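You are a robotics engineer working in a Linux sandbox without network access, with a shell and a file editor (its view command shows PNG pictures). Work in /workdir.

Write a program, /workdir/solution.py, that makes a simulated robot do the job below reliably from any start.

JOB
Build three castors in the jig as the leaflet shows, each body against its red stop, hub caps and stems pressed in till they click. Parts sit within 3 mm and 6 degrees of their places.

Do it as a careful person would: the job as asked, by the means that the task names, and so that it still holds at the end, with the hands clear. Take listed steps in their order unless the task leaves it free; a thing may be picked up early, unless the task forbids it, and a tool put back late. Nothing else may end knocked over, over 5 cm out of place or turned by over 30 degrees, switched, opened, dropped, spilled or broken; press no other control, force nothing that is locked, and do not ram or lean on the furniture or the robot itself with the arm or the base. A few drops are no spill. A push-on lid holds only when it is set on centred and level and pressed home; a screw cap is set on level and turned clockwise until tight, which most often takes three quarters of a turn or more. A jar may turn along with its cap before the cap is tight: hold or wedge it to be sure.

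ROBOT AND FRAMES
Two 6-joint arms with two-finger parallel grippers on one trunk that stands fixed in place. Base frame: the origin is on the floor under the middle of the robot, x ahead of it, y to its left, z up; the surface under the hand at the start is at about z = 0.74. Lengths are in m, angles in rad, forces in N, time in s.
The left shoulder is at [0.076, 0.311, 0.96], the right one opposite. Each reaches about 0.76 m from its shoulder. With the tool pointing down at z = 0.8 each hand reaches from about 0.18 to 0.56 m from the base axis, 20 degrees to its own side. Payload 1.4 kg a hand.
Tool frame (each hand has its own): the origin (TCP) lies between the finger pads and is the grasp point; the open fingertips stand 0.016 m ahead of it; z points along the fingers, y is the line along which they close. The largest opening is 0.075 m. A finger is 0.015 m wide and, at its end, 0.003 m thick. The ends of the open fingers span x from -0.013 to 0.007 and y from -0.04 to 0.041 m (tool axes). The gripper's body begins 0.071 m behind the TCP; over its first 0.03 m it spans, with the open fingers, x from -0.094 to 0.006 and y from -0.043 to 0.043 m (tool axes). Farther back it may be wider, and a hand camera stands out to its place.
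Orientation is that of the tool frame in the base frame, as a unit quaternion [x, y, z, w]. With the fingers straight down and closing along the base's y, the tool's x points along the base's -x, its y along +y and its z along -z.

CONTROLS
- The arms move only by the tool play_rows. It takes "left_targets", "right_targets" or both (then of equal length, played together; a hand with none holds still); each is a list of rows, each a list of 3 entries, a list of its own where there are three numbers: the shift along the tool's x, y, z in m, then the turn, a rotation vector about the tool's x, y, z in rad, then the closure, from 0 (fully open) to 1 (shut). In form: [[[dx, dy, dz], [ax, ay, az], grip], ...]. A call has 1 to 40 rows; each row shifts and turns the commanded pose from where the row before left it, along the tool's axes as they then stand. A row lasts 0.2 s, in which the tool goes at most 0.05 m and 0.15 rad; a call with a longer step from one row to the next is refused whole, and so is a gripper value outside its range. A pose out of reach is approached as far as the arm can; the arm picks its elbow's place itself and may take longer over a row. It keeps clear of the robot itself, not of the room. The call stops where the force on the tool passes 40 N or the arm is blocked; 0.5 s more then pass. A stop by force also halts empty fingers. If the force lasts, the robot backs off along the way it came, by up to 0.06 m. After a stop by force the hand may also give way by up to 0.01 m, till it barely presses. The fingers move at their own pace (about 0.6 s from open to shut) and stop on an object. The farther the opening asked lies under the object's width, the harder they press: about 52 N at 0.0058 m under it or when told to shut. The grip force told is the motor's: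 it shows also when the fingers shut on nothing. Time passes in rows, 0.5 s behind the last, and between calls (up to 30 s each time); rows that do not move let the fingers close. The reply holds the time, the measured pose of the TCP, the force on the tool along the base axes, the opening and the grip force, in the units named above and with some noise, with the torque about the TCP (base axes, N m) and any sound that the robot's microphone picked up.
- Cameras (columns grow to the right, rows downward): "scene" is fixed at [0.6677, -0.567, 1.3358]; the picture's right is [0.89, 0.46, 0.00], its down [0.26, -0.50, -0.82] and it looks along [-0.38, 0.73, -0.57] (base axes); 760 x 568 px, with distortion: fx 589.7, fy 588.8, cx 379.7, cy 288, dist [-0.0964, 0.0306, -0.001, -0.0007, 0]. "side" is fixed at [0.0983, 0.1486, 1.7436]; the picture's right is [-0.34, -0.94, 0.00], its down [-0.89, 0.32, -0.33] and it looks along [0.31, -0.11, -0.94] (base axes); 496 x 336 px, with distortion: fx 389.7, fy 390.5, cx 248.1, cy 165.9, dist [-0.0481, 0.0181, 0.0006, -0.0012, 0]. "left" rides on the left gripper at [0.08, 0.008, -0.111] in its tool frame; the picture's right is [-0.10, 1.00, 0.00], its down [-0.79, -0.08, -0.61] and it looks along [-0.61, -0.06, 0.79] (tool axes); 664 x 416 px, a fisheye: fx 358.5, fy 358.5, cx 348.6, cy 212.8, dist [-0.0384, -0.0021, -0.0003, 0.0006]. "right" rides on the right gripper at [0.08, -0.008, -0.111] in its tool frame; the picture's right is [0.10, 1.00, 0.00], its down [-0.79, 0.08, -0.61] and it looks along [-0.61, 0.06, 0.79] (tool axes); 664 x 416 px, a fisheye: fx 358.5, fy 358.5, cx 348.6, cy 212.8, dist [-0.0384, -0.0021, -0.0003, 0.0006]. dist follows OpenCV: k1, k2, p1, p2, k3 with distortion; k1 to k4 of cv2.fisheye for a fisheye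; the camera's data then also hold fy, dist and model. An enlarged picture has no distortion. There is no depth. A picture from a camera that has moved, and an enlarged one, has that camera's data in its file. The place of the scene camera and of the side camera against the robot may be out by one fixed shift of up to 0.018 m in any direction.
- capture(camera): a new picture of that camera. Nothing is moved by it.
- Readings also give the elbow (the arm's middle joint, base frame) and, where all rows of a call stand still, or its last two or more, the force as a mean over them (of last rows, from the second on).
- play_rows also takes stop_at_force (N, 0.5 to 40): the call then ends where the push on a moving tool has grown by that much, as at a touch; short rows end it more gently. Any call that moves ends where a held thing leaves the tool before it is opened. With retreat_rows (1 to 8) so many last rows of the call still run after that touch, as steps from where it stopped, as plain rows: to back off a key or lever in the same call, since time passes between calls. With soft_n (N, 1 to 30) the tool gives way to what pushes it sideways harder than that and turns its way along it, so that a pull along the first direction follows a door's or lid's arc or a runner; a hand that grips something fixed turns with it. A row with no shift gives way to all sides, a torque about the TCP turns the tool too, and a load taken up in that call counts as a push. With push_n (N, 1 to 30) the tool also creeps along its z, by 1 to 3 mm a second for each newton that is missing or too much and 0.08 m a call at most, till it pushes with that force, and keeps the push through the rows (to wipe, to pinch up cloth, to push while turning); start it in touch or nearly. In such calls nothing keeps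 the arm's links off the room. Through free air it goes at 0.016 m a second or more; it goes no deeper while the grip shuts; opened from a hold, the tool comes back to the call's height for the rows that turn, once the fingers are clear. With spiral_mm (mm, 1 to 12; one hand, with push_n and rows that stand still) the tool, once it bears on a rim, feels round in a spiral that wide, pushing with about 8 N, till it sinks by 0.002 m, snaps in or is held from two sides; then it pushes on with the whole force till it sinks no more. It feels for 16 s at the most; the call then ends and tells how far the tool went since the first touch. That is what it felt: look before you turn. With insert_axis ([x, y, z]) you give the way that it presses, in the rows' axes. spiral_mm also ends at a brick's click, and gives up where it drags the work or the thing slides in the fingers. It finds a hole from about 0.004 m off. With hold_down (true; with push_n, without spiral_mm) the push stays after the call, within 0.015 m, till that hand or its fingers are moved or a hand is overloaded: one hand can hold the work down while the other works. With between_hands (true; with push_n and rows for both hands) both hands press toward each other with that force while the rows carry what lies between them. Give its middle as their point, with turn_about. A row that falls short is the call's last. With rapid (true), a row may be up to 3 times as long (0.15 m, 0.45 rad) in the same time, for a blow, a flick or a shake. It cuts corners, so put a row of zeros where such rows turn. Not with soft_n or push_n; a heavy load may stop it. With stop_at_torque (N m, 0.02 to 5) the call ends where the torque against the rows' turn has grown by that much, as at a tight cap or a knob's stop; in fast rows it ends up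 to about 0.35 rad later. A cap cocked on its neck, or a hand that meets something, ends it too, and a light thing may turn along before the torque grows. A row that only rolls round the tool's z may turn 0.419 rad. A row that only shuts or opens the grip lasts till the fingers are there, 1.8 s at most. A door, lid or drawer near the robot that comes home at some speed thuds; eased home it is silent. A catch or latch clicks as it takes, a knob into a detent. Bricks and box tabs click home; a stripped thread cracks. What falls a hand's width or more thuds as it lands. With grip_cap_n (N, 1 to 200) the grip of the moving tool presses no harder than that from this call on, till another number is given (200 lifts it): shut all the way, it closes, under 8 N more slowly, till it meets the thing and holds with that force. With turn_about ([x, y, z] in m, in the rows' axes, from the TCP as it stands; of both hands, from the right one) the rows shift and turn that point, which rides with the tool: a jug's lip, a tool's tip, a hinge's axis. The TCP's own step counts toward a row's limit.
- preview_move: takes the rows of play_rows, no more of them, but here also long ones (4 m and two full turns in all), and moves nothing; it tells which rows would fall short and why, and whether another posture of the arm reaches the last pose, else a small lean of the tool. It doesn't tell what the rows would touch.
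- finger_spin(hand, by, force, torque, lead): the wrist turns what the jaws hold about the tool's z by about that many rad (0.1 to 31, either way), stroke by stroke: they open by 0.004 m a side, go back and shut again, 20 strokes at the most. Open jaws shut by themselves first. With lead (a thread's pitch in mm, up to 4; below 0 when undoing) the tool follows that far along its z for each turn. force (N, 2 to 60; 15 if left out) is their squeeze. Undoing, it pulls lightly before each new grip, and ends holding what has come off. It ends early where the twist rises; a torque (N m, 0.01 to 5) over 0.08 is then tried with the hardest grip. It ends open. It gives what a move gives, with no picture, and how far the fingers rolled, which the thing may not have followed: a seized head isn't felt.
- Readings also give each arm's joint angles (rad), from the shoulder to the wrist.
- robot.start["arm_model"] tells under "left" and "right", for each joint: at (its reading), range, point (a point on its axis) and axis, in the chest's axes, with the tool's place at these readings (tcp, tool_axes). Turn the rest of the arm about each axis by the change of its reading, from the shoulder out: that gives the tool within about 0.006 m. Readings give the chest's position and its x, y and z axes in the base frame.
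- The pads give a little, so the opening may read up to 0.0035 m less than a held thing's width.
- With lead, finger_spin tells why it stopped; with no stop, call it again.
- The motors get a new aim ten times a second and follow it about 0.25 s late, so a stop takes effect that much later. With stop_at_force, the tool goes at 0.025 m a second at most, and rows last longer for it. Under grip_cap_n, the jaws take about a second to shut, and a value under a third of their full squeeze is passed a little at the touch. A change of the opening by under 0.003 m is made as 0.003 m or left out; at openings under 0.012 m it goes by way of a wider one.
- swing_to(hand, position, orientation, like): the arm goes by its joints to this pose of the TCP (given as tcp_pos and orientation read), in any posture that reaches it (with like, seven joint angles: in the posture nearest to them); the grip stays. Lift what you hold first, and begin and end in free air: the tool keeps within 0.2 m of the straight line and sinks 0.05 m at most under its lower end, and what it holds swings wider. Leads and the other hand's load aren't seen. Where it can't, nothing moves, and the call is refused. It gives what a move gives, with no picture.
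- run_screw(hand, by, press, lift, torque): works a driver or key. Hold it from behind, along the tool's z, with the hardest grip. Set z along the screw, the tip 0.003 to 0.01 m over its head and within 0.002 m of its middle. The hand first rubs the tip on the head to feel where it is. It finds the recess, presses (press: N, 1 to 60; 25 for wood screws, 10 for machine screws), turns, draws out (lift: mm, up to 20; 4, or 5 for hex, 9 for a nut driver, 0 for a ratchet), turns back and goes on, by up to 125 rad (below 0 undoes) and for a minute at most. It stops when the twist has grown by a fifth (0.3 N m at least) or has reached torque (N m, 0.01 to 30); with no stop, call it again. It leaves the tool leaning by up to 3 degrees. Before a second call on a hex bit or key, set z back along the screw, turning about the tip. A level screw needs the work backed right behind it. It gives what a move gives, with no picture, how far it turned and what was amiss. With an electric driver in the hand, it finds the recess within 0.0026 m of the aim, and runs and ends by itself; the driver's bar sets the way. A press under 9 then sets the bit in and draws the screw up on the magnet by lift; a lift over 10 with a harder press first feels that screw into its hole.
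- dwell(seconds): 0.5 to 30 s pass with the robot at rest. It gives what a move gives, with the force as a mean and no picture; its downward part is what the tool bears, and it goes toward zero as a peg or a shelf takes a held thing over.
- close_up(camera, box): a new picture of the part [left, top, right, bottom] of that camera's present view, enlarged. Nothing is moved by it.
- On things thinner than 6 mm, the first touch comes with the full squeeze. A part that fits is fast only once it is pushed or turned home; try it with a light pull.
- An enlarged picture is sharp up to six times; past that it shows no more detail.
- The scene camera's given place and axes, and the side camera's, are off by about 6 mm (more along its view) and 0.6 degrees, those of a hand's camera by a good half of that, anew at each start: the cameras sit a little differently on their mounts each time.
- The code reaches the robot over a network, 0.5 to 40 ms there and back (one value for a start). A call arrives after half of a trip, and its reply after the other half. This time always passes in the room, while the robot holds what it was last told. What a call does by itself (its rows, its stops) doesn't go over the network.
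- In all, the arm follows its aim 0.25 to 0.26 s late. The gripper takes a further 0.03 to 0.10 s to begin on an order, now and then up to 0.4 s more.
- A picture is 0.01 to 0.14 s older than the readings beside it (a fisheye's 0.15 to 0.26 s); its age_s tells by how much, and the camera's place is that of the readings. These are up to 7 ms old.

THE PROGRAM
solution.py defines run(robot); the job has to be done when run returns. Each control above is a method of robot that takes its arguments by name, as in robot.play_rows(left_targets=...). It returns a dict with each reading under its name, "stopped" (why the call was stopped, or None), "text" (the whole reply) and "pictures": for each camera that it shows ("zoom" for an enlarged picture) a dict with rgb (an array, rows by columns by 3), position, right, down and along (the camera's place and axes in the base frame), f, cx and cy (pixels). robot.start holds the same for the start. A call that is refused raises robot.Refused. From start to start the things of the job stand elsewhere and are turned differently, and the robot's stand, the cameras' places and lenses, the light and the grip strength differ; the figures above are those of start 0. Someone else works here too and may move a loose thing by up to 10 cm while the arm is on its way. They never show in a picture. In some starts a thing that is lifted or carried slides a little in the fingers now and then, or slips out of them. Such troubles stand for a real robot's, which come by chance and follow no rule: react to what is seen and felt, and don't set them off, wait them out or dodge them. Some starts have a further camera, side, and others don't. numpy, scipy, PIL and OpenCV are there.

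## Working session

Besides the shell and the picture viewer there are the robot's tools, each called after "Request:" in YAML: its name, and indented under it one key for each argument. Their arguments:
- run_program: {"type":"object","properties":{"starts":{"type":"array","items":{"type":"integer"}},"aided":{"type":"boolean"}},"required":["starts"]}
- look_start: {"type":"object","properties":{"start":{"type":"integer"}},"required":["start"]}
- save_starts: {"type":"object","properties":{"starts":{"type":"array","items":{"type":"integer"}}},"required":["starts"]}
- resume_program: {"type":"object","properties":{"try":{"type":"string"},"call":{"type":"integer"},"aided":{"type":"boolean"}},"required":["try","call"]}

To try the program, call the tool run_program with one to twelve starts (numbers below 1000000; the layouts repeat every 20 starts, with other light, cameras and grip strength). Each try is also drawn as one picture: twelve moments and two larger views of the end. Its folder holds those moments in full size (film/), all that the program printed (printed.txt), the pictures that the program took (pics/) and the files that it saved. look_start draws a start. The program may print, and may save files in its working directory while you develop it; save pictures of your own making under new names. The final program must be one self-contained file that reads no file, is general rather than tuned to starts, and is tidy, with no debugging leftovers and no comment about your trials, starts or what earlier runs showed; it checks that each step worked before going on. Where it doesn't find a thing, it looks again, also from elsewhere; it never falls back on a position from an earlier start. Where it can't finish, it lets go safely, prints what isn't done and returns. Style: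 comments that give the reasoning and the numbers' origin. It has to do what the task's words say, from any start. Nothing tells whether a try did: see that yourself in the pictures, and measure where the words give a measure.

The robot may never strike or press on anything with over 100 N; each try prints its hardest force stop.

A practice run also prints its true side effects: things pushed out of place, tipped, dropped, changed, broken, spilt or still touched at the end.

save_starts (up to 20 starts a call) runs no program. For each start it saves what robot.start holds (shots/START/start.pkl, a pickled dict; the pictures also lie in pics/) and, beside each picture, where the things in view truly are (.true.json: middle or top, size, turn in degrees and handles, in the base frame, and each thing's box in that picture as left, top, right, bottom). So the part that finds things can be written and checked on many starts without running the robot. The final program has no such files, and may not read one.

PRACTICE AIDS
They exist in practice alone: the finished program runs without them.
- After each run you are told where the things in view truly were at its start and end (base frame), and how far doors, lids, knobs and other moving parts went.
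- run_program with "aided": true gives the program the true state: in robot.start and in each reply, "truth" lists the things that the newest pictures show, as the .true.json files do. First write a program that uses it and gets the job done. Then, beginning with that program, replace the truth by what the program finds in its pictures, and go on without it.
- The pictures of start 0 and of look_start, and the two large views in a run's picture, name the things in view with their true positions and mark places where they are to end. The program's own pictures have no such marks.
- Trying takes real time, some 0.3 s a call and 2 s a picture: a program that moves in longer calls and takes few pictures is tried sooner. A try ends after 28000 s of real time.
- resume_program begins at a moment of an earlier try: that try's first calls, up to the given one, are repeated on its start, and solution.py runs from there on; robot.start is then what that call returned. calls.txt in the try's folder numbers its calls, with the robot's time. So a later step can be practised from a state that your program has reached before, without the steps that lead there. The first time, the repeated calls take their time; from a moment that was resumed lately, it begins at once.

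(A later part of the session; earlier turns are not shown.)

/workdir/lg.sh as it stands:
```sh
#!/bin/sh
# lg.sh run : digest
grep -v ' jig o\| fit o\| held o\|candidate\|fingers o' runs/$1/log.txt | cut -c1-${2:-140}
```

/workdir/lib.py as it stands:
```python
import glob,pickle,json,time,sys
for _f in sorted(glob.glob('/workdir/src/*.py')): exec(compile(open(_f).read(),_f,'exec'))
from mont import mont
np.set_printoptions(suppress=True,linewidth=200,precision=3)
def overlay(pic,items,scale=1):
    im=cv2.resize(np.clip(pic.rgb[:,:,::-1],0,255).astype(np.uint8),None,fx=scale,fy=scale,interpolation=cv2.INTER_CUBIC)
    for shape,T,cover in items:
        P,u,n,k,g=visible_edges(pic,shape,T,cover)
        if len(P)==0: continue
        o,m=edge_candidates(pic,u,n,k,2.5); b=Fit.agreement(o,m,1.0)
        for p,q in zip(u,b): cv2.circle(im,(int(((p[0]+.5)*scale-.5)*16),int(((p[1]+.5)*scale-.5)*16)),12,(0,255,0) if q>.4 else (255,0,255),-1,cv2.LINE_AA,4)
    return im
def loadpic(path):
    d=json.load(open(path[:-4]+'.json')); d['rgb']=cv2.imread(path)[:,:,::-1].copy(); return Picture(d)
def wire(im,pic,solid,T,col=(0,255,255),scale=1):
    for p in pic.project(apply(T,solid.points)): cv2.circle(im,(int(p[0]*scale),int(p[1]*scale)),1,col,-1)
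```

```bash
cd /workdir && ./lg.sh 025_start22 160 | grep -v 'pick miss\|line up\|tried\|press \|shut\|home' 
```

```text
 27 confirm wheel 0.62 [-40. 191.   1.]
 30 confirm wheel 0.64 [ 40. 191.   0.]
 33 confirm wheel 0.62 [-129.  131.    0.]
 34 confirm wheel 0.62 [-120.  271.    0.]
 37 confirm wheel 0.59 [ 14. 296.   0.]
 40 confirm wheel 0.57 [180. 300.  -2.]
 41 confirm stem 0.68 [100. 149.  16.]
 42 confirm stem 0.68 [100. 259.  15.]
 43 confirm stem 0.68 [100. 204.  16.]
 46 confirm axle 0.55 [ 177. -228.    0.]
 49 confirm axle 0.00 [-229. -285.   -9.]
 52 confirm axle 0.32 [ 214. -117.    1.]
 53 confirm axle 0.35 [217.  65.  -0.]
 56 confirm axle 0.49 [  78. -334.    2.]
 57 confirm axle 0.40 [  59. -392.    3.]
 61 confirm axle 0.13 [-223. -324.   -2.]
 79 confirm axle 0.19 [134. 341.  -9.]
 82 confirm axle 0.26 [ 214. -118.   -1.]
 85 confirm axle 0.05 [151. 340.  -9.]
 89 confirm axle 0.38 [  78. -333.    0.]
 92 confirm axle 0.06 [ 77. 310.   0.]
 93 confirm axle 0.11 [161. 340.  -0.]
113 confirm axle 0.01 [-230. -306.  -10.]
116 confirm axle 0.08 [ -70. -387.   -9.]
119 confirm axle 0.32 [ 228. -116.   -1.]
122 confirm axle 0.18 [  57. -394.    1.]
125 confirm axle 0.14 [-222. -381.    2.]
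128 confirm axle 0.45 [  75. -331.    3.]
128 ways axle 0 l0.3 l0.8
149 sitting axle 0.74 [0.08 0.37 0.13] 0.10 0.00
149 DONE axle 0 365.80
149 ways axle 1 l0.8
190 sitting axle 0.81 [ 0.53 -0.24  0.17] 0.14 0.00
190 DONE axle 1 432.90
209 confirm axle 0.29 [ 228. -111.   -0.]
212 confirm axle 0.14 [ 63. 318.  -8.]
215 confirm axle 0.28 [215.  68.   0.]
218 confirm axle 0.19 [  59. -399.    1.]
219 confirm axle 0.41 [  70. -335.    1.]
223 confirm axle 0.00 [112. 306.   1.]
242 confirm axle 0.17 [174. 338.  -8.]
245 confirm axle 0.30 [ 213. -117.    0.]
248 confirm axle 0.05 [150. 340.  -9.]
251 confirm axle 0.17 [-11. 307.  10.]
255 confirm axle 0.50 [  79. -335.   -0.]
258 confirm axle 0.03 [ 82. 310.   1.]
278 confirm axle 0.00 [-229. -308.   -9.]
281 confirm axle 0.27 [ 210. -170.   -0.]
285 confirm axle 0.25 [-156.  338.   -9.]
289 confirm axle 0.16 [  57. -394.    1.]
292 confirm axle 0.15 [-221. -381.    2.]
295 confirm axle 0.22 [  74. -317.    0.]
295 ways wheel 0 l0.3 l0.3 l0.5 l0.3 l0.3 l0.7
313 TROUBLE Trouble('the fingers do not get round the wheel')
313 ways wheel 0 l0.3 l0.3 l0.5 l0.3 l0.3 l0.7
331 TROUBLE Trouble('the fingers do not get round the wheel')
331 ways wheel 0 l0.5 l0.5 l0.6 l0.6 l0.5 l0.7
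349 TROUBLE Trouble('the fingers do not get round the wheel')
349 ways wheel 0 l0.6 l0.6 l0.6 l0.6 l0.7 l0.9
367 TROUBLE Trouble('the fingers do not get round the wheel')
367 ways wheel 0 l0.9 l0.8 l1.5 l1.1 l0.8 l0.9
385 TROUBLE Trouble('the fingers do not get round the wheel')
385 ways wheel 0 l1.3 l1.0 l1.8 l1.4 l1.0 l1.0
403 TROUBLE Trouble('the fingers do not get round the wheel')
403 ways wheel 0 l2.2 l1.9 l2.5 l2.3 l1.8 l2.3
421 TROUBLE Trouble('the fingers do not get round the wheel')
421 ways wheel 0 l2.3 l2.3 l2.5 l2.3 l2.3 l2.7
440 STOPPED stopped in row 9 (left hand): the held thing left the tool; the commanded pose is now the measured one
440 TEXT stopped in row 9 (left hand): the held thing left the tool; the commanded pose is now the measured one
440 TROUBLE Stopped('stopped in row 9 (left hand): the held thing left the tool; the commanded pose is now the measured one')
447 confirm wheel 0.66 [ 38. 185.   0.]
447 ways wheel 0 l2.3 l2.5 l2.3 l2.3 l2.7 l2.3
481 sitting wheel 0.60 [-0.11  0.78  0.15] 0.36 0.01
481 DONE wheel 0 1086.20
481 ways wheel 1 l2.5 l2.3 l2.3 l2.8 l2.3
503 sitting wheel 0.58 [-0.61  0.23  0.07] 0.34 0.01
503 DONE wheel 1 1131.40
503 ways body 0 l0.5 l2.8 l0.5
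535 sitting body 0.55 [-0.53  0.22  0.26] 0.77 -0.32
535 DONE body 0 1183.40
535 ways body 1 l0.4 l2.9
563 sitting body 0.49 [-0.44  0.85  0.36] 0.62 -0.31
563 DONE body 1 1231.60
563 ways wheel 0 l2.5 l2.3 l2.6 l2.3
587 sitting wheel 0.63 [0.61 0.63 0.16] 0.26 0.01
587 DONE wheel 0 1274.90
587 ways wheel 1 l2.5 l2.5 l2.3
615 sitting wheel 0.64 [0.13 1.07 0.16] 0.40 0.01
615 DONE wheel 1 1317.70
615 ways cap 0 l0.3 l0.3 l0.3
637 TEXT heard: snap
643 sitting cap 0.83 [-0.54  0.92  0.18] 1.38 0.00
643 DONE cap 0 1356.40
643 ways cap 1 
643 TROUBLE Trouble('no cap can be brought to the nest')
643 ways cap 1 
643 TROUBLE Trouble('no cap can be brought to the nest')
643 ways cap 1 
643 TROUBLE Trouble('no cap can be brought to the nest')
643 ways cap 1 
643 TROUBLE Trouble('no cap can be brought to the nest')
643 ways cap 1 
643 TROUBLE Trouble('no cap can be brought to the nest')
643 ways cap 1 
643 TROUBLE Trouble('no cap can be brought to the nest')
643 ways cap 1 
643 TROUBLE Trouble('no cap can be brought to the nest')
643 ways cap 1 
643 TROUBLE Trouble('no cap can be brought to the nest')
643 ways cap 1 
643 TROUBLE Trouble('no cap can be brought to the nest')
643 ways cap 1 
643 TROUBLE Trouble('no cap can be brought to the nest')
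643 ways cap 1 
643 TROUBLE Trouble('no cap can be brought to the nest')
643 ways cap 1 
643 TROUBLE Trouble('no cap can be brought to the nest')
643 ways stem 0 l1.0 l1.0 l1.0
697 set down 2.66 [ 2.84  0.1  -6.75]
700 TEXT left hand out of reach, approached as far as the arm can: row 1 (row 1: the arm would meet the robot's body; short by 0.005 m and 0.017 rad)
700 TROUBLE Stopped('left hand out of reach, approached as far as the arm can')
700 TROUBLE Trouble('swing_to was refused: it found no way there; nothing moved')
700 TROUBLE Trouble('swing_to was refused: it found no way there; nothing moved')
700 TROUBLE Trouble('swing_to was refused: it found no way there; nothing moved')
700 TROUBLE Trouble('swing_to was refused: it found no way there; nothing moved')
700 TROUBLE Trouble('swing_to was refused: it found no way there; nothing moved')
700 TROUBLE Trouble('swing_to was refused: it found no way there; nothing moved')
700 TROUBLE Trouble('swing_to was refused: it found no way there; nothing moved')
700 TROUBLE Trouble('swing_to was refused: it found no way there; nothing moved')
700 TROUBLE Trouble('swing_to was refused: it found no way there; nothing moved')
700 TROUBLE Trouble('swing_to was refused: it found no way there; nothing moved')
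700 cpu 399.28
```

```bash
cd /workdir && sed -n '/ 47 ways/,$p' runs/025_start29/log.txt | cut -c1-170 | head -70; cat jl.py; ls runs/025_start29 runs/025_start29/film
```

```text
 47 ways axle 0 r1.2 r1.0 l0.4
 49    jig o152_jig n 0 share 0.00 moved [0. 0. 0.] [0. 0. 0.]
 49    fit o153_axle n 83 share 0.82 moved [-2.98 -0.91 -0.15] [-0.01  0.71 -0.04]
 50    jig o154_jig n 0 share 0.00 moved [0. 0. 0.] [0. 0. 0.]
 50    fit o155_axle n 197 share 0.76 moved [-1.18  3.05  3.36] [-0.39  0.69  0.03]
 52    jig o156_jig n 0 share 0.00 moved [0. 0. 0.] [0. 0. 0.]
 52    fit o157_axle n 114 share 0.90 moved [1.76 1.05 2.97] [-0.68  0.58  0.1 ]
 52 pick miss [ 2.26  0.74 -1.12] [-0.13 -0.19  0.19]
 54    jig o158_jig n 0 share 0.00 moved [0. 0. 0.] [0. 0. 0.]
 54    fit o159_axle n 114 share 0.91 moved [-0.1   0.33  3.31] [-0.78  0.54  0.02]
 54 pick miss [ 0.56 -0.25 -0.04] [-0.28 -0.42  0.5 ]
 56 shut 7.00 41.10
 59    jig o160_jig n 200 share 0.87 moved [-1.51  1.8  -0.1 ] [-0.1   0.25  0.23]
 60    jig o161_jig n 345 share 0.79 moved [0.1  0.02 0.05] [-0.12  0.24  0.04]
 60    held o162_axle n 136 share 0.45 moved [-0.27  0.81  0.31] [2.55 1.37 0.02] [0.41 0.45 0.46]
 62    jig o163_jig n 139 share 0.74 moved [-0.65  1.15 -0.12] [-0.16  0.45  0.12]
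 62    held o164_axle n 83 share 0.47 moved [-2.15  4.15 -0.91] [2.86 1.57 0.04] [0.37 0.47 0.47]
 62 line up ahead 14.33 miss [-2.28  1.43  0.  ] askew 1.91
 64    jig o165_jig n 142 share 0.73 moved [-1.29 -0.37  0.16] [-0.08  0.43 -0.16]
 64    held o166_axle n 84 share 0.44 moved [-1.49  2.07 -2.76] [0.29 0.58 0.01] [0.4  0.44 0.47]
 64 line up ahead 11.31 miss [-4.94  2.69  0.  ] askew 1.25
 66    jig o167_jig n 141 share 0.74 moved [-1.71 -0.48 -0.12] [-0.16  0.5  -0.17]
 66    held o168_axle n 85 share 0.43 moved [-1.02  1.71 -0.03] [1.72 1.13 0.01] [0.43 0.45 0.47]
 66 line up ahead 11.19 miss [-4.81  2.94  0.  ] askew 0.49
 68    jig o169_jig n 137 share 0.74 moved [-1.7  -0.24 -0.08] [-0.18  0.51 -0.14]
 68    held o170_axle n 87 share 0.46 moved [-2.82  4.87 -1.02] [5.65 3.43 0.01] [0.39 0.46 0.47]
 68 line up ahead 9.62 miss [-2.14  1.05  0.  ] askew 4.90
 70    jig o171_jig n 134 share 0.70 moved [-1.34 -0.39 -0.17] [-0.18  0.35 -0.21]
 70    held o172_axle n 84 share 0.47 moved [-2.66  5.69 -0.37] [6.88 3.15 0.06] [0.37 0.47 0.41]
 70 line up ahead 8.44 miss [-0.81  0.26  0.  ] askew 6.17
 72    jig o173_jig n 130 share 0.64 moved [-1.58 -0.29 -0.02] [-0.13  0.49 -0.26]
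 72    held o174_axle n 83 share 0.44 moved [-0.38  0.55  0.46] [ 0.54  0.34 -0.  ] [0.44 0.43 0.43]
 72 line up ahead 8.00 miss [-5.03  2.87  0.  ] askew 1.23
 74    jig o175_jig n 126 share 0.62 moved [-1.55  0.33 -0.25] [-0.16  0.47 -0.13]
 74    held o176_axle n 82 share 0.47 moved [-0.68  1.12  2.8 ] [ 0.52  0.48 -0.02] [0.43 0.47 0.46]
 74 line up ahead 10.65 miss [-4.82  3.3   0.  ] askew 0.80
 76    jig o177_jig n 123 share 0.62 moved [-1.45  0.52 -0.09] [-0.09  0.48 -0.13]
 76    held o178_axle n 81 share 0.41 moved [-0.64  0.06  0.69] [-0.42  0.59  0.  ] [0.41 0.43 0.4 ]
 76 line up ahead 10.08 miss [-9.    4.15  0.  ] askew 2.11
 78    jig o179_jig n 128 share 0.64 moved [-1.79  0.07 -0.01] [-0.03  0.5  -0.24]
 78    held o180_axle n 82 share 0.42 moved [-0.59 -0.08 -0.2 ] [0.15 0.61 0.01] [0.42 0.43 0.44]
 78 line up ahead 9.30 miss [-8.41  3.88  0.  ] askew 1.96
 80    jig o181_jig n 128 share 0.63 moved [-1.86 -0.18  0.02] [-0.04  0.53 -0.28]
 80    held o182_axle n 81 share 0.39 moved [-0.58 -0.48  0.19] [-0.3   0.67  0.01] [0.39 0.38 0.43]
 80 line up ahead 8.77 miss [-8.27  3.32  0.  ] askew 1.91
 82    jig o183_jig n 129 share 0.65 moved [-1.79 -0.61 -0.1 ] [-0.13  0.5  -0.31]
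 82    held o184_axle n 81 share 0.37 moved [-2.96  3.63  1.55] [3.92 3.23 0.03] [0.31 0.37 0.39]
 82 line up ahead 7.88 miss [-7.37  3.3   0.  ] askew 1.75
 84    jig o185_jig n 126 share 0.63 moved [-1.68 -0.12 -0.34] [-0.15  0.49 -0.23]
 84    held o186_axle n 80 share 0.39 moved [-0.66 -0.78  2.45] [-2.47 -0.21  0.06] [0.28 0.39 0.4 ]
 84 line up ahead 6.99 miss [-5.71  2.98  0.  ] askew 1.32
 84 TROUBLE Trouble('the axle would not line up')
 86    jig o187_jig n 246 share 0.78 moved [-0.52 -1.31  0.93] [-0.08  0.13 -0.16]
 87    jig o188_jig n 343 share 0.71 moved [ 0.26 -0.04  0.17] [-0.24  0.09  0.02]
 87    held o189_axle n 121 share 0.55 moved [-15.35  26.38  -3.96] [26.78 15.64  0.11] [0.27 0.3  0.55]
 87 TROUBLE Trouble('the way leads out of reach')
 88 TEXT left hand out of reach, approached as far as the arm can: row 1 (row 1: the arm would meet the robot's body; short by 0.006 m and 0.035 rad)
 88 cpu 14.85
exec(open('/workdir/lib.py').read())
def jointlog(folder,rs=None,rt=None):
    d=pickle.load(open(folder+'/rec.pkl','rb'))
    class R: pass
    r=R(); r.start=d['start']; A={s:Arm(r,s) for s in('left','right')}; cmd={s:A[s].linkage.forward(A[s].angles)[0] for s in A}
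    out=[]; s='left'
    for i,(name,kw,q) in enumerate(d['rec'],1):
        if name=='swing_to':
            s=kw['hand']; cmd[s]=inv(A[s].chest)@pose(Rotation.from_quat(kw['orientation']).as_matrix(),kw['position']); A[s].read(q)
        if name in('play_rows','dwell'):
            if name=='play_rows': s='left' if 'left_targets' in kw else 'right'
            a=A[s]; before=a.angles; aim0=a.linkage.inverse(cmd[s]); path=[aim0]
            for row in kw.get(s+'_targets',[]): cmd[s]=cmd[s]@nudge(np.r_[row[0] if rs is None else np.round(row[0],rs),row[1] if rt is None else np.round(row[1],rt)]); path.append(a.linkage.inverse(cmd[s]))
            a.read(q)
            T,axes,points=a.linkage.forward(a.angles); J=np.hstack([np.cross(axes,T[:3,3]-points),axes])
            tau=J@np.r_[q[s+'_force'],q[s+'_ft_torque']]
            out.append(dict(i=i,s=s,n=len(path)-1,aim0=aim0,aim=path[-1],before=before,q=a.angles,tau=tau,t=q['time_s'],path=path,name=name,reply=q))
    return out
if __name__=='__main__':
    lo,hi=int(sys.argv[2]),int(sys.argv[3])
    np.set_printoptions(precision=1,formatter={'float':lambda x:'%5.1f'%x})
    for o in jointlog(sys.argv[1]):
        if lo<=o['i']<=hi: print(o['i'],o['s'][0],'%2d'%o['n'],'da',(o['aim']-o['aim0'])*1e3,'dq',(o['q']-o['before'])*1e3,'lag',(o['aim']-o['q'])*1e3,*(['F',-o['tau']/STIFFNESS*1e3] if len(sys.argv)>4 else []))
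runs/025_start29:
calls.txt
film
film.png
log.txt
pics
printed.txt
rec.pkl
solution.py

runs/025_start29/film:
00_0s.png
01_13s.png
02_26s.png
03_33s.png
04_47s.png
05_59s.png
06_83s.png
07_98s.png
08_112s.png
09_124s.png
10_141s.png
11_150s.png
```

View /workdir/runs/025_start29/film.png

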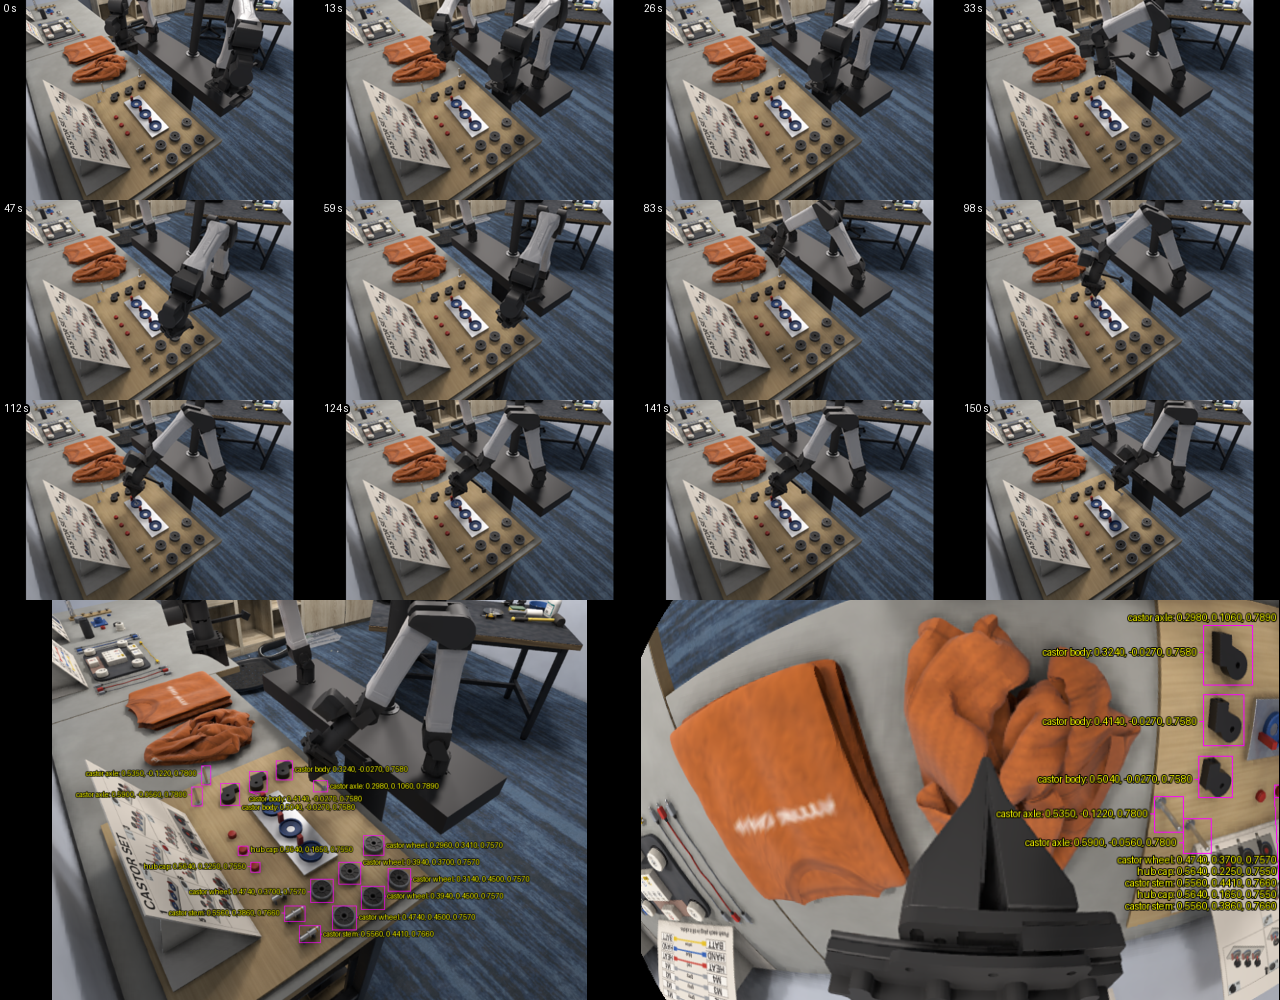

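```bash
cd /workdir && cat ov.py && python3 ov.py runs/025_start29 3 480 155 157 159 162 164 166 170 186 189
```

```text
"""ov.py run cols size fitnumber[:picindex]... -> tmp/ov.png"""
exec(open('/workdir/lib.py').read())
SOLIDS=[s for sh in (JIG,WHEEL,BODY,AXLE,CAP,STEM) for s in sh.solids]+JIG.rings+FINGERS[-1]+FINGERS[1]+PALM+JIG.walls
SH={s.name:s for s in (JIG,WHEEL,BODY,AXLE,CAP,STEM,OPEN_FINGERS)}
def load(run):
    d=pickle.load(open(run+'/rec.pkl','rb'))
    files=sorted(f for f in glob.glob(run+'/pics/*.png') if not f.split('/')[-1].startswith('000'))
    idx=[p['index'] for n,kw,q in d['rec'] for p in q['pictures'].values()]
    files=[p['file'] for n,kw,q in d['rec'] for p in q['pictures'].values() if 'file' in p]+files
    assert len(files)==len(idx),(len(files),len(idx))
    d['file']=dict(zip(idx,files)); d['fit']={int(f['name'][1:].split('_')[0]):f for f in d['fits']}
    return d
def cover_of(f): return [(SOLIDS[i],T) for i,T in f['cover'] if i>=0]
def shape_of(f): return SH[f['name'].split('_')[1]]
def refit(d,k): f=d['fit'][k]; return Fit([loadpic(d['file'][i]) for i in f['pics']],shape_of(f),f['guess'],f['root'],cover_of(f))
if __name__=='__main__':
    d=load(sys.argv[1]); ims=[]; labs=[]; size=int(sys.argv[3])
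    for a in sys.argv[4:]:
        raw=a.endswith('r'); a=a.rstrip('r'); k,*p=a.split(':'); f=d['fit'][int(k)]
        pic=loadpic(d['file'][f['pics'][int(p[0]) if p else -1]])
        im=overlay(pic,[] if raw else [(shape_of(f),f['T'],cover_of(f))],size/max(pic.rgb.shape[:2]))
        ims.append(im); labs.append('%s %.2f'%(f['name'],f['share']))
    mont(ims,'tmp/ov.png',int(sys.argv[2]),1,labs)
```

View /workdir/tmp/ov.png

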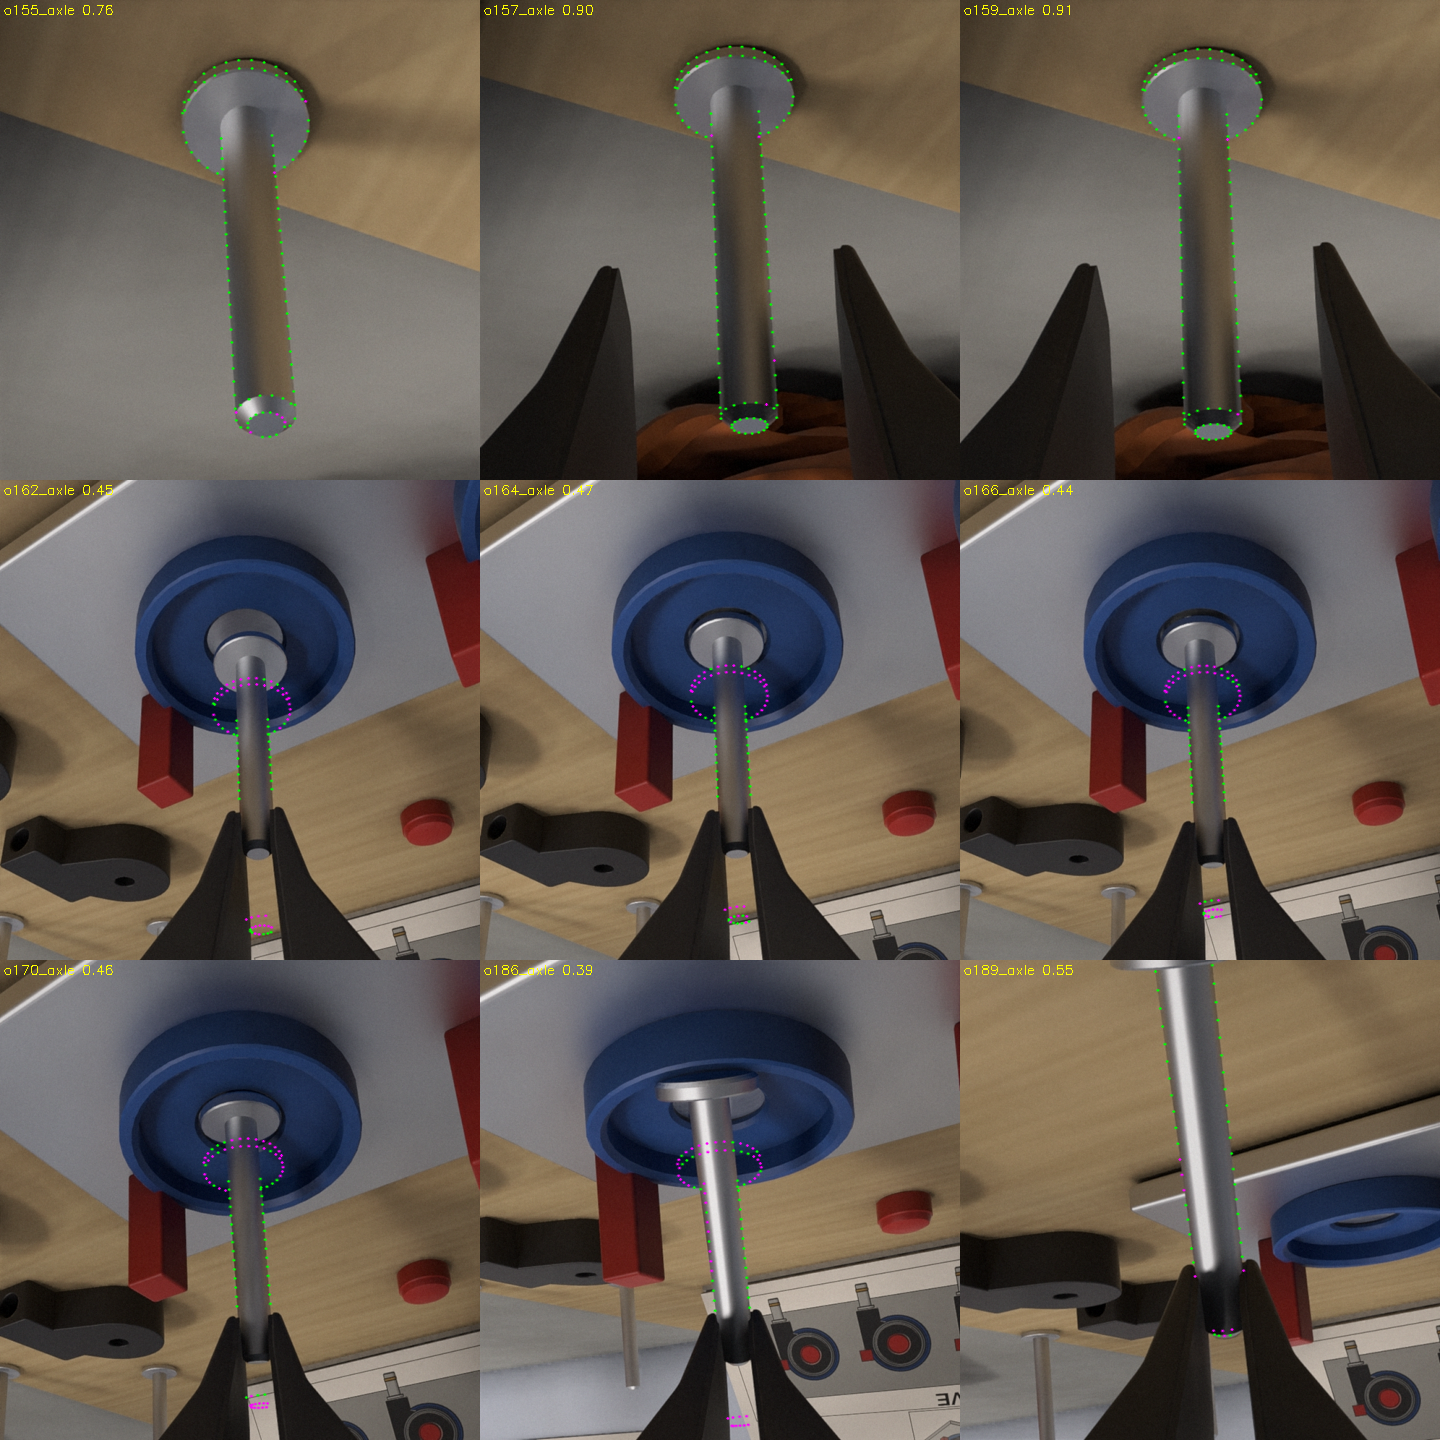

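```bash
cd /workdir && sed -n '/295 ways/,/ 331 ways/p' runs/025_start22/log.txt | cut -c1-150 | head -60; sed -n '/421 ways/,/ 447 ways/p' runs/025_start22/log.txt | cut -c1-150 | grep -v candidate | head -50
```

```text
295 ways wheel 0 l0.3 l0.3 l0.5 l0.3 l0.3 l0.7
297    jig o708_jig n 104 share 0.92 moved [1.16 1.12 0.35] [-0.   -0.11  0.18]
297    fit o709_wheel n 129 share 0.63 moved [-0.13 -0.59 -0.2 ] [-0.06  0.19 -0.  ]
297    fit o710_stem n 103 share 0.74 moved [ 0.33  1.48 -1.47] [ 0.71  0.36 -0.03]
297    fit o711_wheel n 127 share 0.65 moved [-0.08 -0.56 -0.46] [-0.07  0.33 -0.  ]
298    jig o712_jig n 102 share 0.92 moved [-0.04  0.01  0.05] [-0.02  0.04 -0.01]
298    fit o713_wheel n 287 share 0.61 moved [ 0.12  0.32 -0.07] [0.17 0.17 0.01]
300    jig o714_jig n 103 share 0.84 moved [ 1.09  1.06 -0.94] [ 0.15 -0.05  0.08]
300    fit o715_wheel n 128 share 0.61 moved [-0.4  -0.29 -0.52] [ 0.01  0.43 -0.  ]
300 pick miss [2.61 1.38 2.86] [-0.28 -0.5  -0.13]
302    jig o716_jig n 99 share 0.89 moved [ 1.24  1.53 -0.76] [ 0.13 -0.07  0.19]
302    fit o717_wheel n 128 share 0.62 moved [ 0.06 -0.04 -0.61] [0.02 0.38 0.  ]
302 pick miss [1.05 0.35 3.98] [-0.29 -0.97  0.13]
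304    jig o718_jig n 99 share 0.89 moved [-0.53  0.64 -1.02] [0.05 0.2  0.1 ]
304    fit o719_wheel n 128 share 0.62 moved [-0.18 -0.11 -0.56] [-0.03  0.38  0.  ]
304 pick miss [ 1.65 -0.18  3.88] [-0.18 -1.52  0.17]
306    jig o720_jig n 98 share 0.89 moved [ 1.04  0.75 -0.59] [ 0.09 -0.08  0.07]
306    fit o721_wheel n 128 share 0.61 moved [ 0.25  0.07 -0.58] [-0.    0.33  0.  ]
306 pick miss [ 0.85 -0.46  3.32] [-0.21 -2.13  0.17]
308    jig o722_jig n 97 share 0.89 moved [ 0.7  -0.02 -0.55] [ 0.07 -0.09 -0.07]
308    fit o723_wheel n 128 share 0.61 moved [-0.11  0.01 -0.47] [-0.    0.36  0.  ]
308 pick miss [ 0.33 -0.62  3.31] [-0.2  -2.42  0.17]
310    jig o724_jig n 98 share 0.88 moved [ 0.74  0.61 -0.8 ] [ 0.12 -0.07 -0.  ]
310    fit o725_wheel n 128 share 0.64 moved [-0.03  0.04 -0.51] [-0.01  0.33  0.  ]
310 pick miss [-0.09 -0.64  2.81] [-0.24 -2.7   0.2 ]
313 TROUBLE Trouble('the fingers do not get round the wheel')
313 ways wheel 0 l0.3 l0.3 l0.5 l0.3 l0.3 l0.7
315    jig o726_jig n 136 share 0.90 moved [1.98 1.55 0.29] [ 0.03 -0.17  0.24]
315    fit o727_wheel n 127 share 0.62 moved [ 0.3  -0.74 -0.5 ] [-0.24  0.24 -0.01]
316    jig o728_jig n 138 share 0.90 moved [ 0.03 -0.06 -0.05] [-0.02  0.05 -0.03]
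316    fit o729_wheel n 284 share 0.58 moved [-0.39  0.51  0.61] [0.27 0.16 0.04]
318    jig o730_jig n 109 share 0.78 moved [ 1.57  1.8  -0.59] [ 0.1  -0.03  0.18]
318    fit o731_wheel n 128 share 0.64 moved [ 0.29 -0.42 -0.25] [-0.03  0.08 -0.01]
318 pick miss [3.88 1.   3.35] [ 0.24 -0.85 -0.13]
320    jig o732_jig n 108 share 0.77 moved [ 1.23  1.31 -0.75] [ 0.14 -0.02  0.04]
320    fit o733_wheel n 127 share 0.62 moved [-0.06  0.03 -0.17] [-0.06  0.16 -0.  ]
320 pick miss [3.16 0.41 3.95] [ 0.42 -1.44  0.1 ]
322    jig o734_jig n 107 share 0.78 moved [ 0.75  0.37 -0.74] [ 0.1   0.02 -0.1 ]
322    fit o735_wheel n 127 share 0.64 moved [ 0.06  0.01 -0.15] [-0.03  0.16 -0.  ]
322 pick miss [3.43 0.5  4.57] [ 0.46 -2.14  0.08]
324    jig o736_jig n 107 share 0.79 moved [ 1.14  0.02 -0.65] [ 0.08 -0.02 -0.11]
324    fit o737_wheel n 128 share 0.64 moved [-0.14 -0.06 -0.11] [ 0.05  0.18 -0.  ]
324 pick miss [3.26 0.53 3.84] [ 0.57 -2.99  0.17]
326    jig o738_jig n 107 share 0.78 moved [ 1.16  0.81 -0.37] [ 0.02 -0.02  0.03]
326    fit o739_wheel n 128 share 0.62 moved [ 0.02  0.06 -0.16] [-0.02  0.19 -0.  ]
326 pick miss [3.84 1.79 4.03] [ 0.58 -3.66 -0.08]
328    jig o740_jig n 107 share 0.78 moved [ 1.36  0.97 -0.23] [ 0.03 -0.05  0.06]
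328    fit o741_wheel n 128 share 0.64 moved [ 0.05  0.02 -0.2 ] [ 0.03  0.13 -0.  ]
328 pick miss [4.67 1.51 4.73] [ 0.64 -4.81 -0.12]
331 TROUBLE Trouble('the fingers do not get round the wheel')
331 ways wheel 0 l0.5 l0.5 l0.6 l0.6 l0.5 l0.7
333    jig o742_jig n 0 share 0.00 moved [0. 0. 0.] [0. 0. 0.]
333    fit o743_wheel n 130 share 0.63 moved [-0.12  1.62 -0.88] [0.05 0.31 0.03]
333    fit o744_stem n 99 share 0.75 moved [ 0.61  2.26 -1.06] [-0.73  0.26 -0.01]
333    fit o745_wheel n 129 share 0.59 moved [-0.56  1.47 -0.59] [-0.07  0.24  0.02]
334    jig o746_jig n 0 share 0.00 moved [0. 0. 0.] [0. 0. 0.]
334    fit o747_wheel n 290 share 0.56 moved [ 0.01  0.38 -0.31] [0.18 0.22 0.03]
336    jig o748_jig n 0 share 0.00 moved [0. 0. 0.] [0. 0. 0.]
336    fit o749_wheel n 160 share 0.63 moved [ 0.22  0.24 -0.26] [0.22 0.2  0.  ]
336 pick miss [1.1  2.31 4.37] [-0.3  -0.8  -0.17]
421 ways wheel 0 l2.3 l2.3 l2.5 l2.3 l2.3 l2.7
423    jig o834_jig n 100 share 0.91 moved [-0.2  -0.68 -0.54] [ 0.03  0.06 -0.13]
423    fit o835_wheel n 129 share 0.64 moved [ 0.03 -0.81 -0.35] [-0.13  0.19  0.  ]
423    fit o836_stem n 103 share 0.74 moved [ 0.52 -0.17 -0.94] [ 1.51  0.38 -0.04]
423    fit o837_wheel n 128 share 0.63 moved [-0.81 -0.01 -0.34] [-0.02  0.23  0.  ]
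424    jig o838_jig n 100 share 0.91 moved [ 0.04 -0.09 -0.09] [-0.02  0.03 -0.02]
424    fit o839_wheel n 287 share 0.60 moved [ 0.13  0.45 -0.03] [0.16 0.12 0.01]
426    jig o840_jig n 101 share 0.85 moved [ 0.3  -0.45 -0.42] [ 0.03 -0.02 -0.11]
426    fit o841_wheel n 128 share 0.62 moved [-0.51 -0.29 -0.42] [-0.02  0.31  0.  ]
426 pick miss [2.94 0.63 2.14] [-0.03 -0.27 -0.25]
428    jig o842_jig n 103 share 0.84 moved [ 0.38 -0.46 -0.43] [ 0.03 -0.01 -0.1 ]
428    fit o843_wheel n 128 share 0.62 moved [ 0.06  0.05 -0.58] [-0.03  0.4  -0.  ]
428 pick miss [2.84 0.98 2.32] [-0.13 -0.29 -0.27]
430    jig o844_jig n 101 share 0.85 moved [ 0.33  0.55 -0.81] [ 0.11 -0.   -0.01]
430    fit o845_wheel n 128 share 0.63 moved [ 0.17 -0.01 -0.49] [-0.03  0.34 -0.  ]
430 pick miss [2.58 0.95 3.38] [-0.15 -0.56 -0.33]
432    jig o846_jig n 103 share 0.84 moved [ 0.46  0.9  -0.68] [0.08 0.01 0.08]
432    fit o847_wheel n 128 share 0.61 moved [-0.18 -0.02 -0.49] [-0.02  0.34  0.  ]
432 pick miss [3.22 0.87 3.71] [-0.18 -0.88 -0.49]
434    jig o848_jig n 101 share 0.87 moved [ 0.65  0.34 -0.48] [ 0.05 -0.04  0.03]
434    fit o849_wheel n 128 share 0.63 moved [ 0.04 -0.01 -0.45] [-0.04  0.29 -0.  ]
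434 pick miss [2.23 0.63 2.54] [-0.17 -1.26 -0.48]
436    jig o850_jig n 101 share 0.87 moved [ 0.22 -0.3  -0.63] [ 0.07  0.   -0.1 ]
436    fit o851_wheel n 128 share 0.63 moved [-0.05 -0.01 -0.45] [-0.03  0.41 -0.  ]
436 pick miss [2.27 0.81 2.23] [-0.22 -1.47 -0.48]
438 shut 48.40 29.20
440 STOPPED stopped in row 9 (left hand): the held thing left the tool; the commanded pose is now the measured one
440 TEXT stopped in row 9 (left hand): the held thing left the tool; the commanded pose is now the measured one
440 TROUBLE Stopped('stopped in row 9 (left hand): the held thing left the tool; the commanded pose is now the measured one')
444    jig o852_jig n 220 share 0.90 moved [-0.81 -1.01 -0.37] [ 0.05  0.09 -0.24]
446    jig o853_jig n 210 share 0.90 moved [-0.85 -0.03  0.58] [-0.16  0.17  0.18]
446    fit o854_wheel n 111 share 0.64 moved [-3.95  1.49  1.11] [ 0.35 -0.23  0.01]
446    fit o855_wheel n 120 share 0.57 moved [ 0.28 -0.61 -0.15] [ 0.02 -0.02  0.  ]
447    jig o856_jig n 209 share 0.91 moved [-0.06  0.05  0.18] [-0.03  0.03  0.02]
447    fit o857_wheel n 251 share 0.66 moved [-0.2   0.89  0.27] [0.14 0.25 0.01]
447 confirm wheel 0.66 [ 38. 185.   0.]
447 ways wheel 0 l2.3 l2.5 l2.3 l2.3 l2.7 l2.3
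449    jig o858_jig n 135 share 0.90 moved [ 1.04  1.42 -0.07] [ 0.07 -0.06  0.18]
449    fit o859_wheel n 128 share 0.59 moved [-0.39  0.16 -0.5 ] [-0.19  0.13  0.  ]
449    fit o860_wheel n 127 share 0.62 moved [ 0.12  0.11 -0.33] [-0.08  0.24 -0.  ]
450    jig o861_jig n 139 share 0.90 moved [-0.02 -0.03 -0.02] [-0.02  0.04 -0.04]
450    fit o862_wheel n 284 share 0.59 moved [-0.11  0.34  0.27] [0.19 0.12 0.02]
452    jig o863_jig n 107 share 0.79 moved [ 0.37  0.48 -0.78] [ 0.1   0.06 -0.04]
452    fit o864_wheel n 128 share 0.64 moved [-0.03 -0.42 -0.11] [-0.09  0.12 -0.  ]
452 pick miss [2.28 0.16 0.21] [ 0.17 -0.27  0.03]
454    jig o865_jig n 107 share 0.78 moved [ 0.43  0.41 -0.7 ] [ 0.09  0.04 -0.04]
454    fit o866_wheel n 128 share 0.64 moved [-0.04  0.02 -0.14] [ 0.06  0.15 -0.  ]
454 pick miss [ 2.59 -0.64  2.15] [ 0.34 -0.8   0.03]
456    jig o867_jig n 107 share 0.79 moved [ 0.52  0.07 -0.53] [ 0.08  0.   -0.12]
456    fit o868_wheel n 128 share 0.63 moved [ 0.01  0.01 -0.06] [ 0.04  0.12 -0.  ]
```

```bash
cd /workdir && sed -n '/643 ways stem/,/ 700 TROUBLE/p' runs/025_start22/log.txt | cut -c1-150 | grep -v ' jig o' | head -90
```

```text
643 ways stem 0 l1.0 l1.0 l1.0
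645    fit o1040_stem n 105 share 0.82 moved [1.13 0.1  0.29] [-0.6   0.41 -0.08]
645    fit o1041_stem n 108 share 0.81 moved [ 1.02  1.64 -0.25] [ 0.2   0.47 -0.04]
645    fit o1042_stem n 103 share 0.77 moved [ 0.96  0.76 -0.32] [ 0.67  0.49 -0.02]
646    fit o1044_stem n 243 share 0.68 moved [0.95 0.12 0.66] [-0.35  0.29 -0.02]
648    fit o1046_stem n 97 share 0.74 moved [ 0.46 -2.16 -0.55] [ 0.13  0.3  -0.03]
648 pick miss [-1.5  -0.29 -1.01] [-0.01  0.36 -0.08]
650    fit o1048_stem n 97 share 0.74 moved [ 0.36  0.24 -0.62] [-0.16  0.27 -0.03]
650 pick miss [-0.99 -0.2  -0.42] [-0.02  0.59 -0.45]
652 shut 9.50 59.60
656    held o1051_stem n 97 share 0.69 moved [-1.06  0.3   3.4 ] [ 0.02 -0.46  0.05] [0.38 0.69 0.7 ]
656    fit o1052_body n 29 share 0.79 moved [ 0.38  0.08 -0.28] [0.25 0.37 0.42]
657    fit o1054_body n 58 share 0.74 moved [0.3  0.04 0.02] [ 0.18 -0.22  0.1 ]
660    fit o1057_body n 74 share 0.86 moved [-0.14 -0.13 -0.42] [ 0.27  0.63 -0.78]
660    held o1058_stem n 110 share 0.78 moved [ 0.09 -0.01  0.2 ] [-0.05 -0.09 -0.  ] [0.78 0.79 0.79]
660 line up ahead 12.97 miss [-0.05 -1.1  -3.75] askew 0.44
663    fit o1061_body n 64 share 0.84 moved [ 0.25  0.22 -0.54] [0.34 0.58 0.38]
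663    held o1062_stem n 106 share 0.78 moved [ 0.05 -0.03  0.07] [-0.01  0.02 -0.  ] [0.78 0.78 0.78]
663 line up ahead 12.01 miss [-0.04 -2.41 -4.17] askew 0.50
666    fit o1065_body n 14 share 0.87 moved [-0.23  0.   -0.38] [ 0.14 -0.11 -0.84]
666    held o1066_stem n 113 share 0.79 moved [-0.06  0.03 -0.1 ] [0.02 0.02 0.  ] [0.79 0.79 0.79]
666 line up ahead 5.97 miss [-0.06 -1.05 -6.22] askew 0.41
669    fit o1069_body n 13 share 0.76 moved [-0.28 -0.26 -0.45] [ 0.28 -0.17  0.16]
669    held o1070_stem n 109 share 0.78 moved [ 0.02 -0.01  0.03] [ 0.03  0.03 -0.  ] [0.78 0.78 0.79]
669 line up ahead 6.51 miss [-0.05 -3.83 -4.99] askew 0.47
672    fit o1073_body n 15 share 0.84 moved [-0.33 -0.35 -0.52] [ 0.31 -0.16  0.61]
672    held o1074_stem n 112 share 0.79 moved [-0.06  0.   -0.1 ] [-0.    0.03  0.  ] [0.79 0.78 0.78]
672 line up ahead 5.97 miss [-0.06 -2.75 -6.11] askew 0.41
675    fit o1077_body n 14 share 0.84 moved [-0.33 -0.32 -0.53] [ 0.28 -0.15  0.61]
675    held o1078_stem n 112 share 0.79 moved [-0.01  0.   -0.02] [0. 0. 0.] [0.79 0.79 0.79]
675 line up ahead 4.20 miss [-0.06 -2.71 -5.56] askew 0.29
678    fit o1081_body n 26 share 0.81 moved [-0.19 -0.18 -0.51] [ 0.34 -0.2   0.29]
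678    held o1082_stem n 111 share 0.78 moved [-0.02  0.   -0.02] [0.01 0.03 0.  ] [0.78 0.79 0.79]
678 line up ahead 5.14 miss [ 0.03 -2.36 -5.72] askew 1.00
681    fit o1085_body n 12 share 0.85 moved [-0.23  0.   -0.36] [ 0.14 -0.15 -0.88]
681    held o1086_stem n 122 share 0.77 moved [-0.03  0.01 -0.06] [ 0.01 -0.02  0.  ] [0.77 0.77 0.77]
681 line up ahead 2.15 miss [ 0.03 -1.55 -6.09] askew 1.04
684    fit o1089_body n 0 share 0.00 moved [0. 0. 0.] [0. 0. 0.]
684    held o1090_stem n 113 share 0.78 moved [-0.01  0.01 -0.01] [-0.01  0.02  0.  ] [0.78 0.78 0.78]
684 line up ahead 3.79 miss [ 0.03 -3.29 -5.42] askew 0.90
687    fit o1093_body n 44 share 0.82 moved [-0.16 -0.11 -0.48] [ 0.26 -0.19  0.26]
687    held o1094_stem n 111 share 0.78 moved [-0.07  0.   -0.11] [0.   0.01 0.  ] [0.78 0.78 0.79]
687 line up ahead 5.54 miss [ 0.03 -2.53 -3.69] askew 0.97
690    fit o1097_body n 21 share 0.86 moved [-0.23 -0.09 -0.36] [ 0.2  -0.13 -0.62]
690    held o1098_stem n 110 share 0.79 moved [-0.02 -0.   -0.04] [-0.01  0.02  0.  ] [0.79 0.79 0.79]
690 line up ahead 4.99 miss [ 0.   -1.35 -3.51] askew 1.34
693    fit o1101_body n 23 share 0.82 moved [ 0.13  0.15 -0.4 ] [ 0.1   0.66 -0.15]
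693    held o1102_stem n 108 share 0.80 moved [ 0.16 -0.02  0.29] [ 0.02 -0.03 -0.  ] [0.8  0.81 0.81]
693 line up ahead 7.22 miss [-0.04 -5.34 -1.02] askew 2.07
693 TROUBLE Trouble('the stem would not line up')
696    held o1105_stem n 95 share 0.58 moved [ 0.    0.06 -0.03] [0.   0.04 0.  ] [0.58 0.58 0.58]
697 set down 2.66 [ 2.84  0.1  -6.75]
700 TEXT left hand out of reach, approached as far as the arm can: row 1 (row 1: the arm would meet the robot's body; short by 0.005 m and 0.017 rad)
700 TROUBLE Stopped('left hand out of reach, approached as far as the arm can')
700 TROUBLE Trouble('swing_to was refused: it found no way there; nothing moved')
700 TROUBLE Trouble('swing_to was refused: it found no way there; nothing moved')
700 TROUBLE Trouble('swing_to was refused: it found no way there; nothing moved')
700 TROUBLE Trouble('swing_to was refused: it found no way there; nothing moved')
700 TROUBLE Trouble('swing_to was refused: it found no way there; nothing moved')
700 TROUBLE Trouble('swing_to was refused: it found no way there; nothing moved')
700 TROUBLE Trouble('swing_to was refused: it found no way there; nothing moved')
700 TROUBLE Trouble('swing_to was refused: it found no way there; nothing moved')
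700 TROUBLE Trouble('swing_to was refused: it found no way there; nothing moved')
700 TROUBLE Trouble('swing_to was refused: it found no way there; nothing moved')
700 cpu 399.28
```

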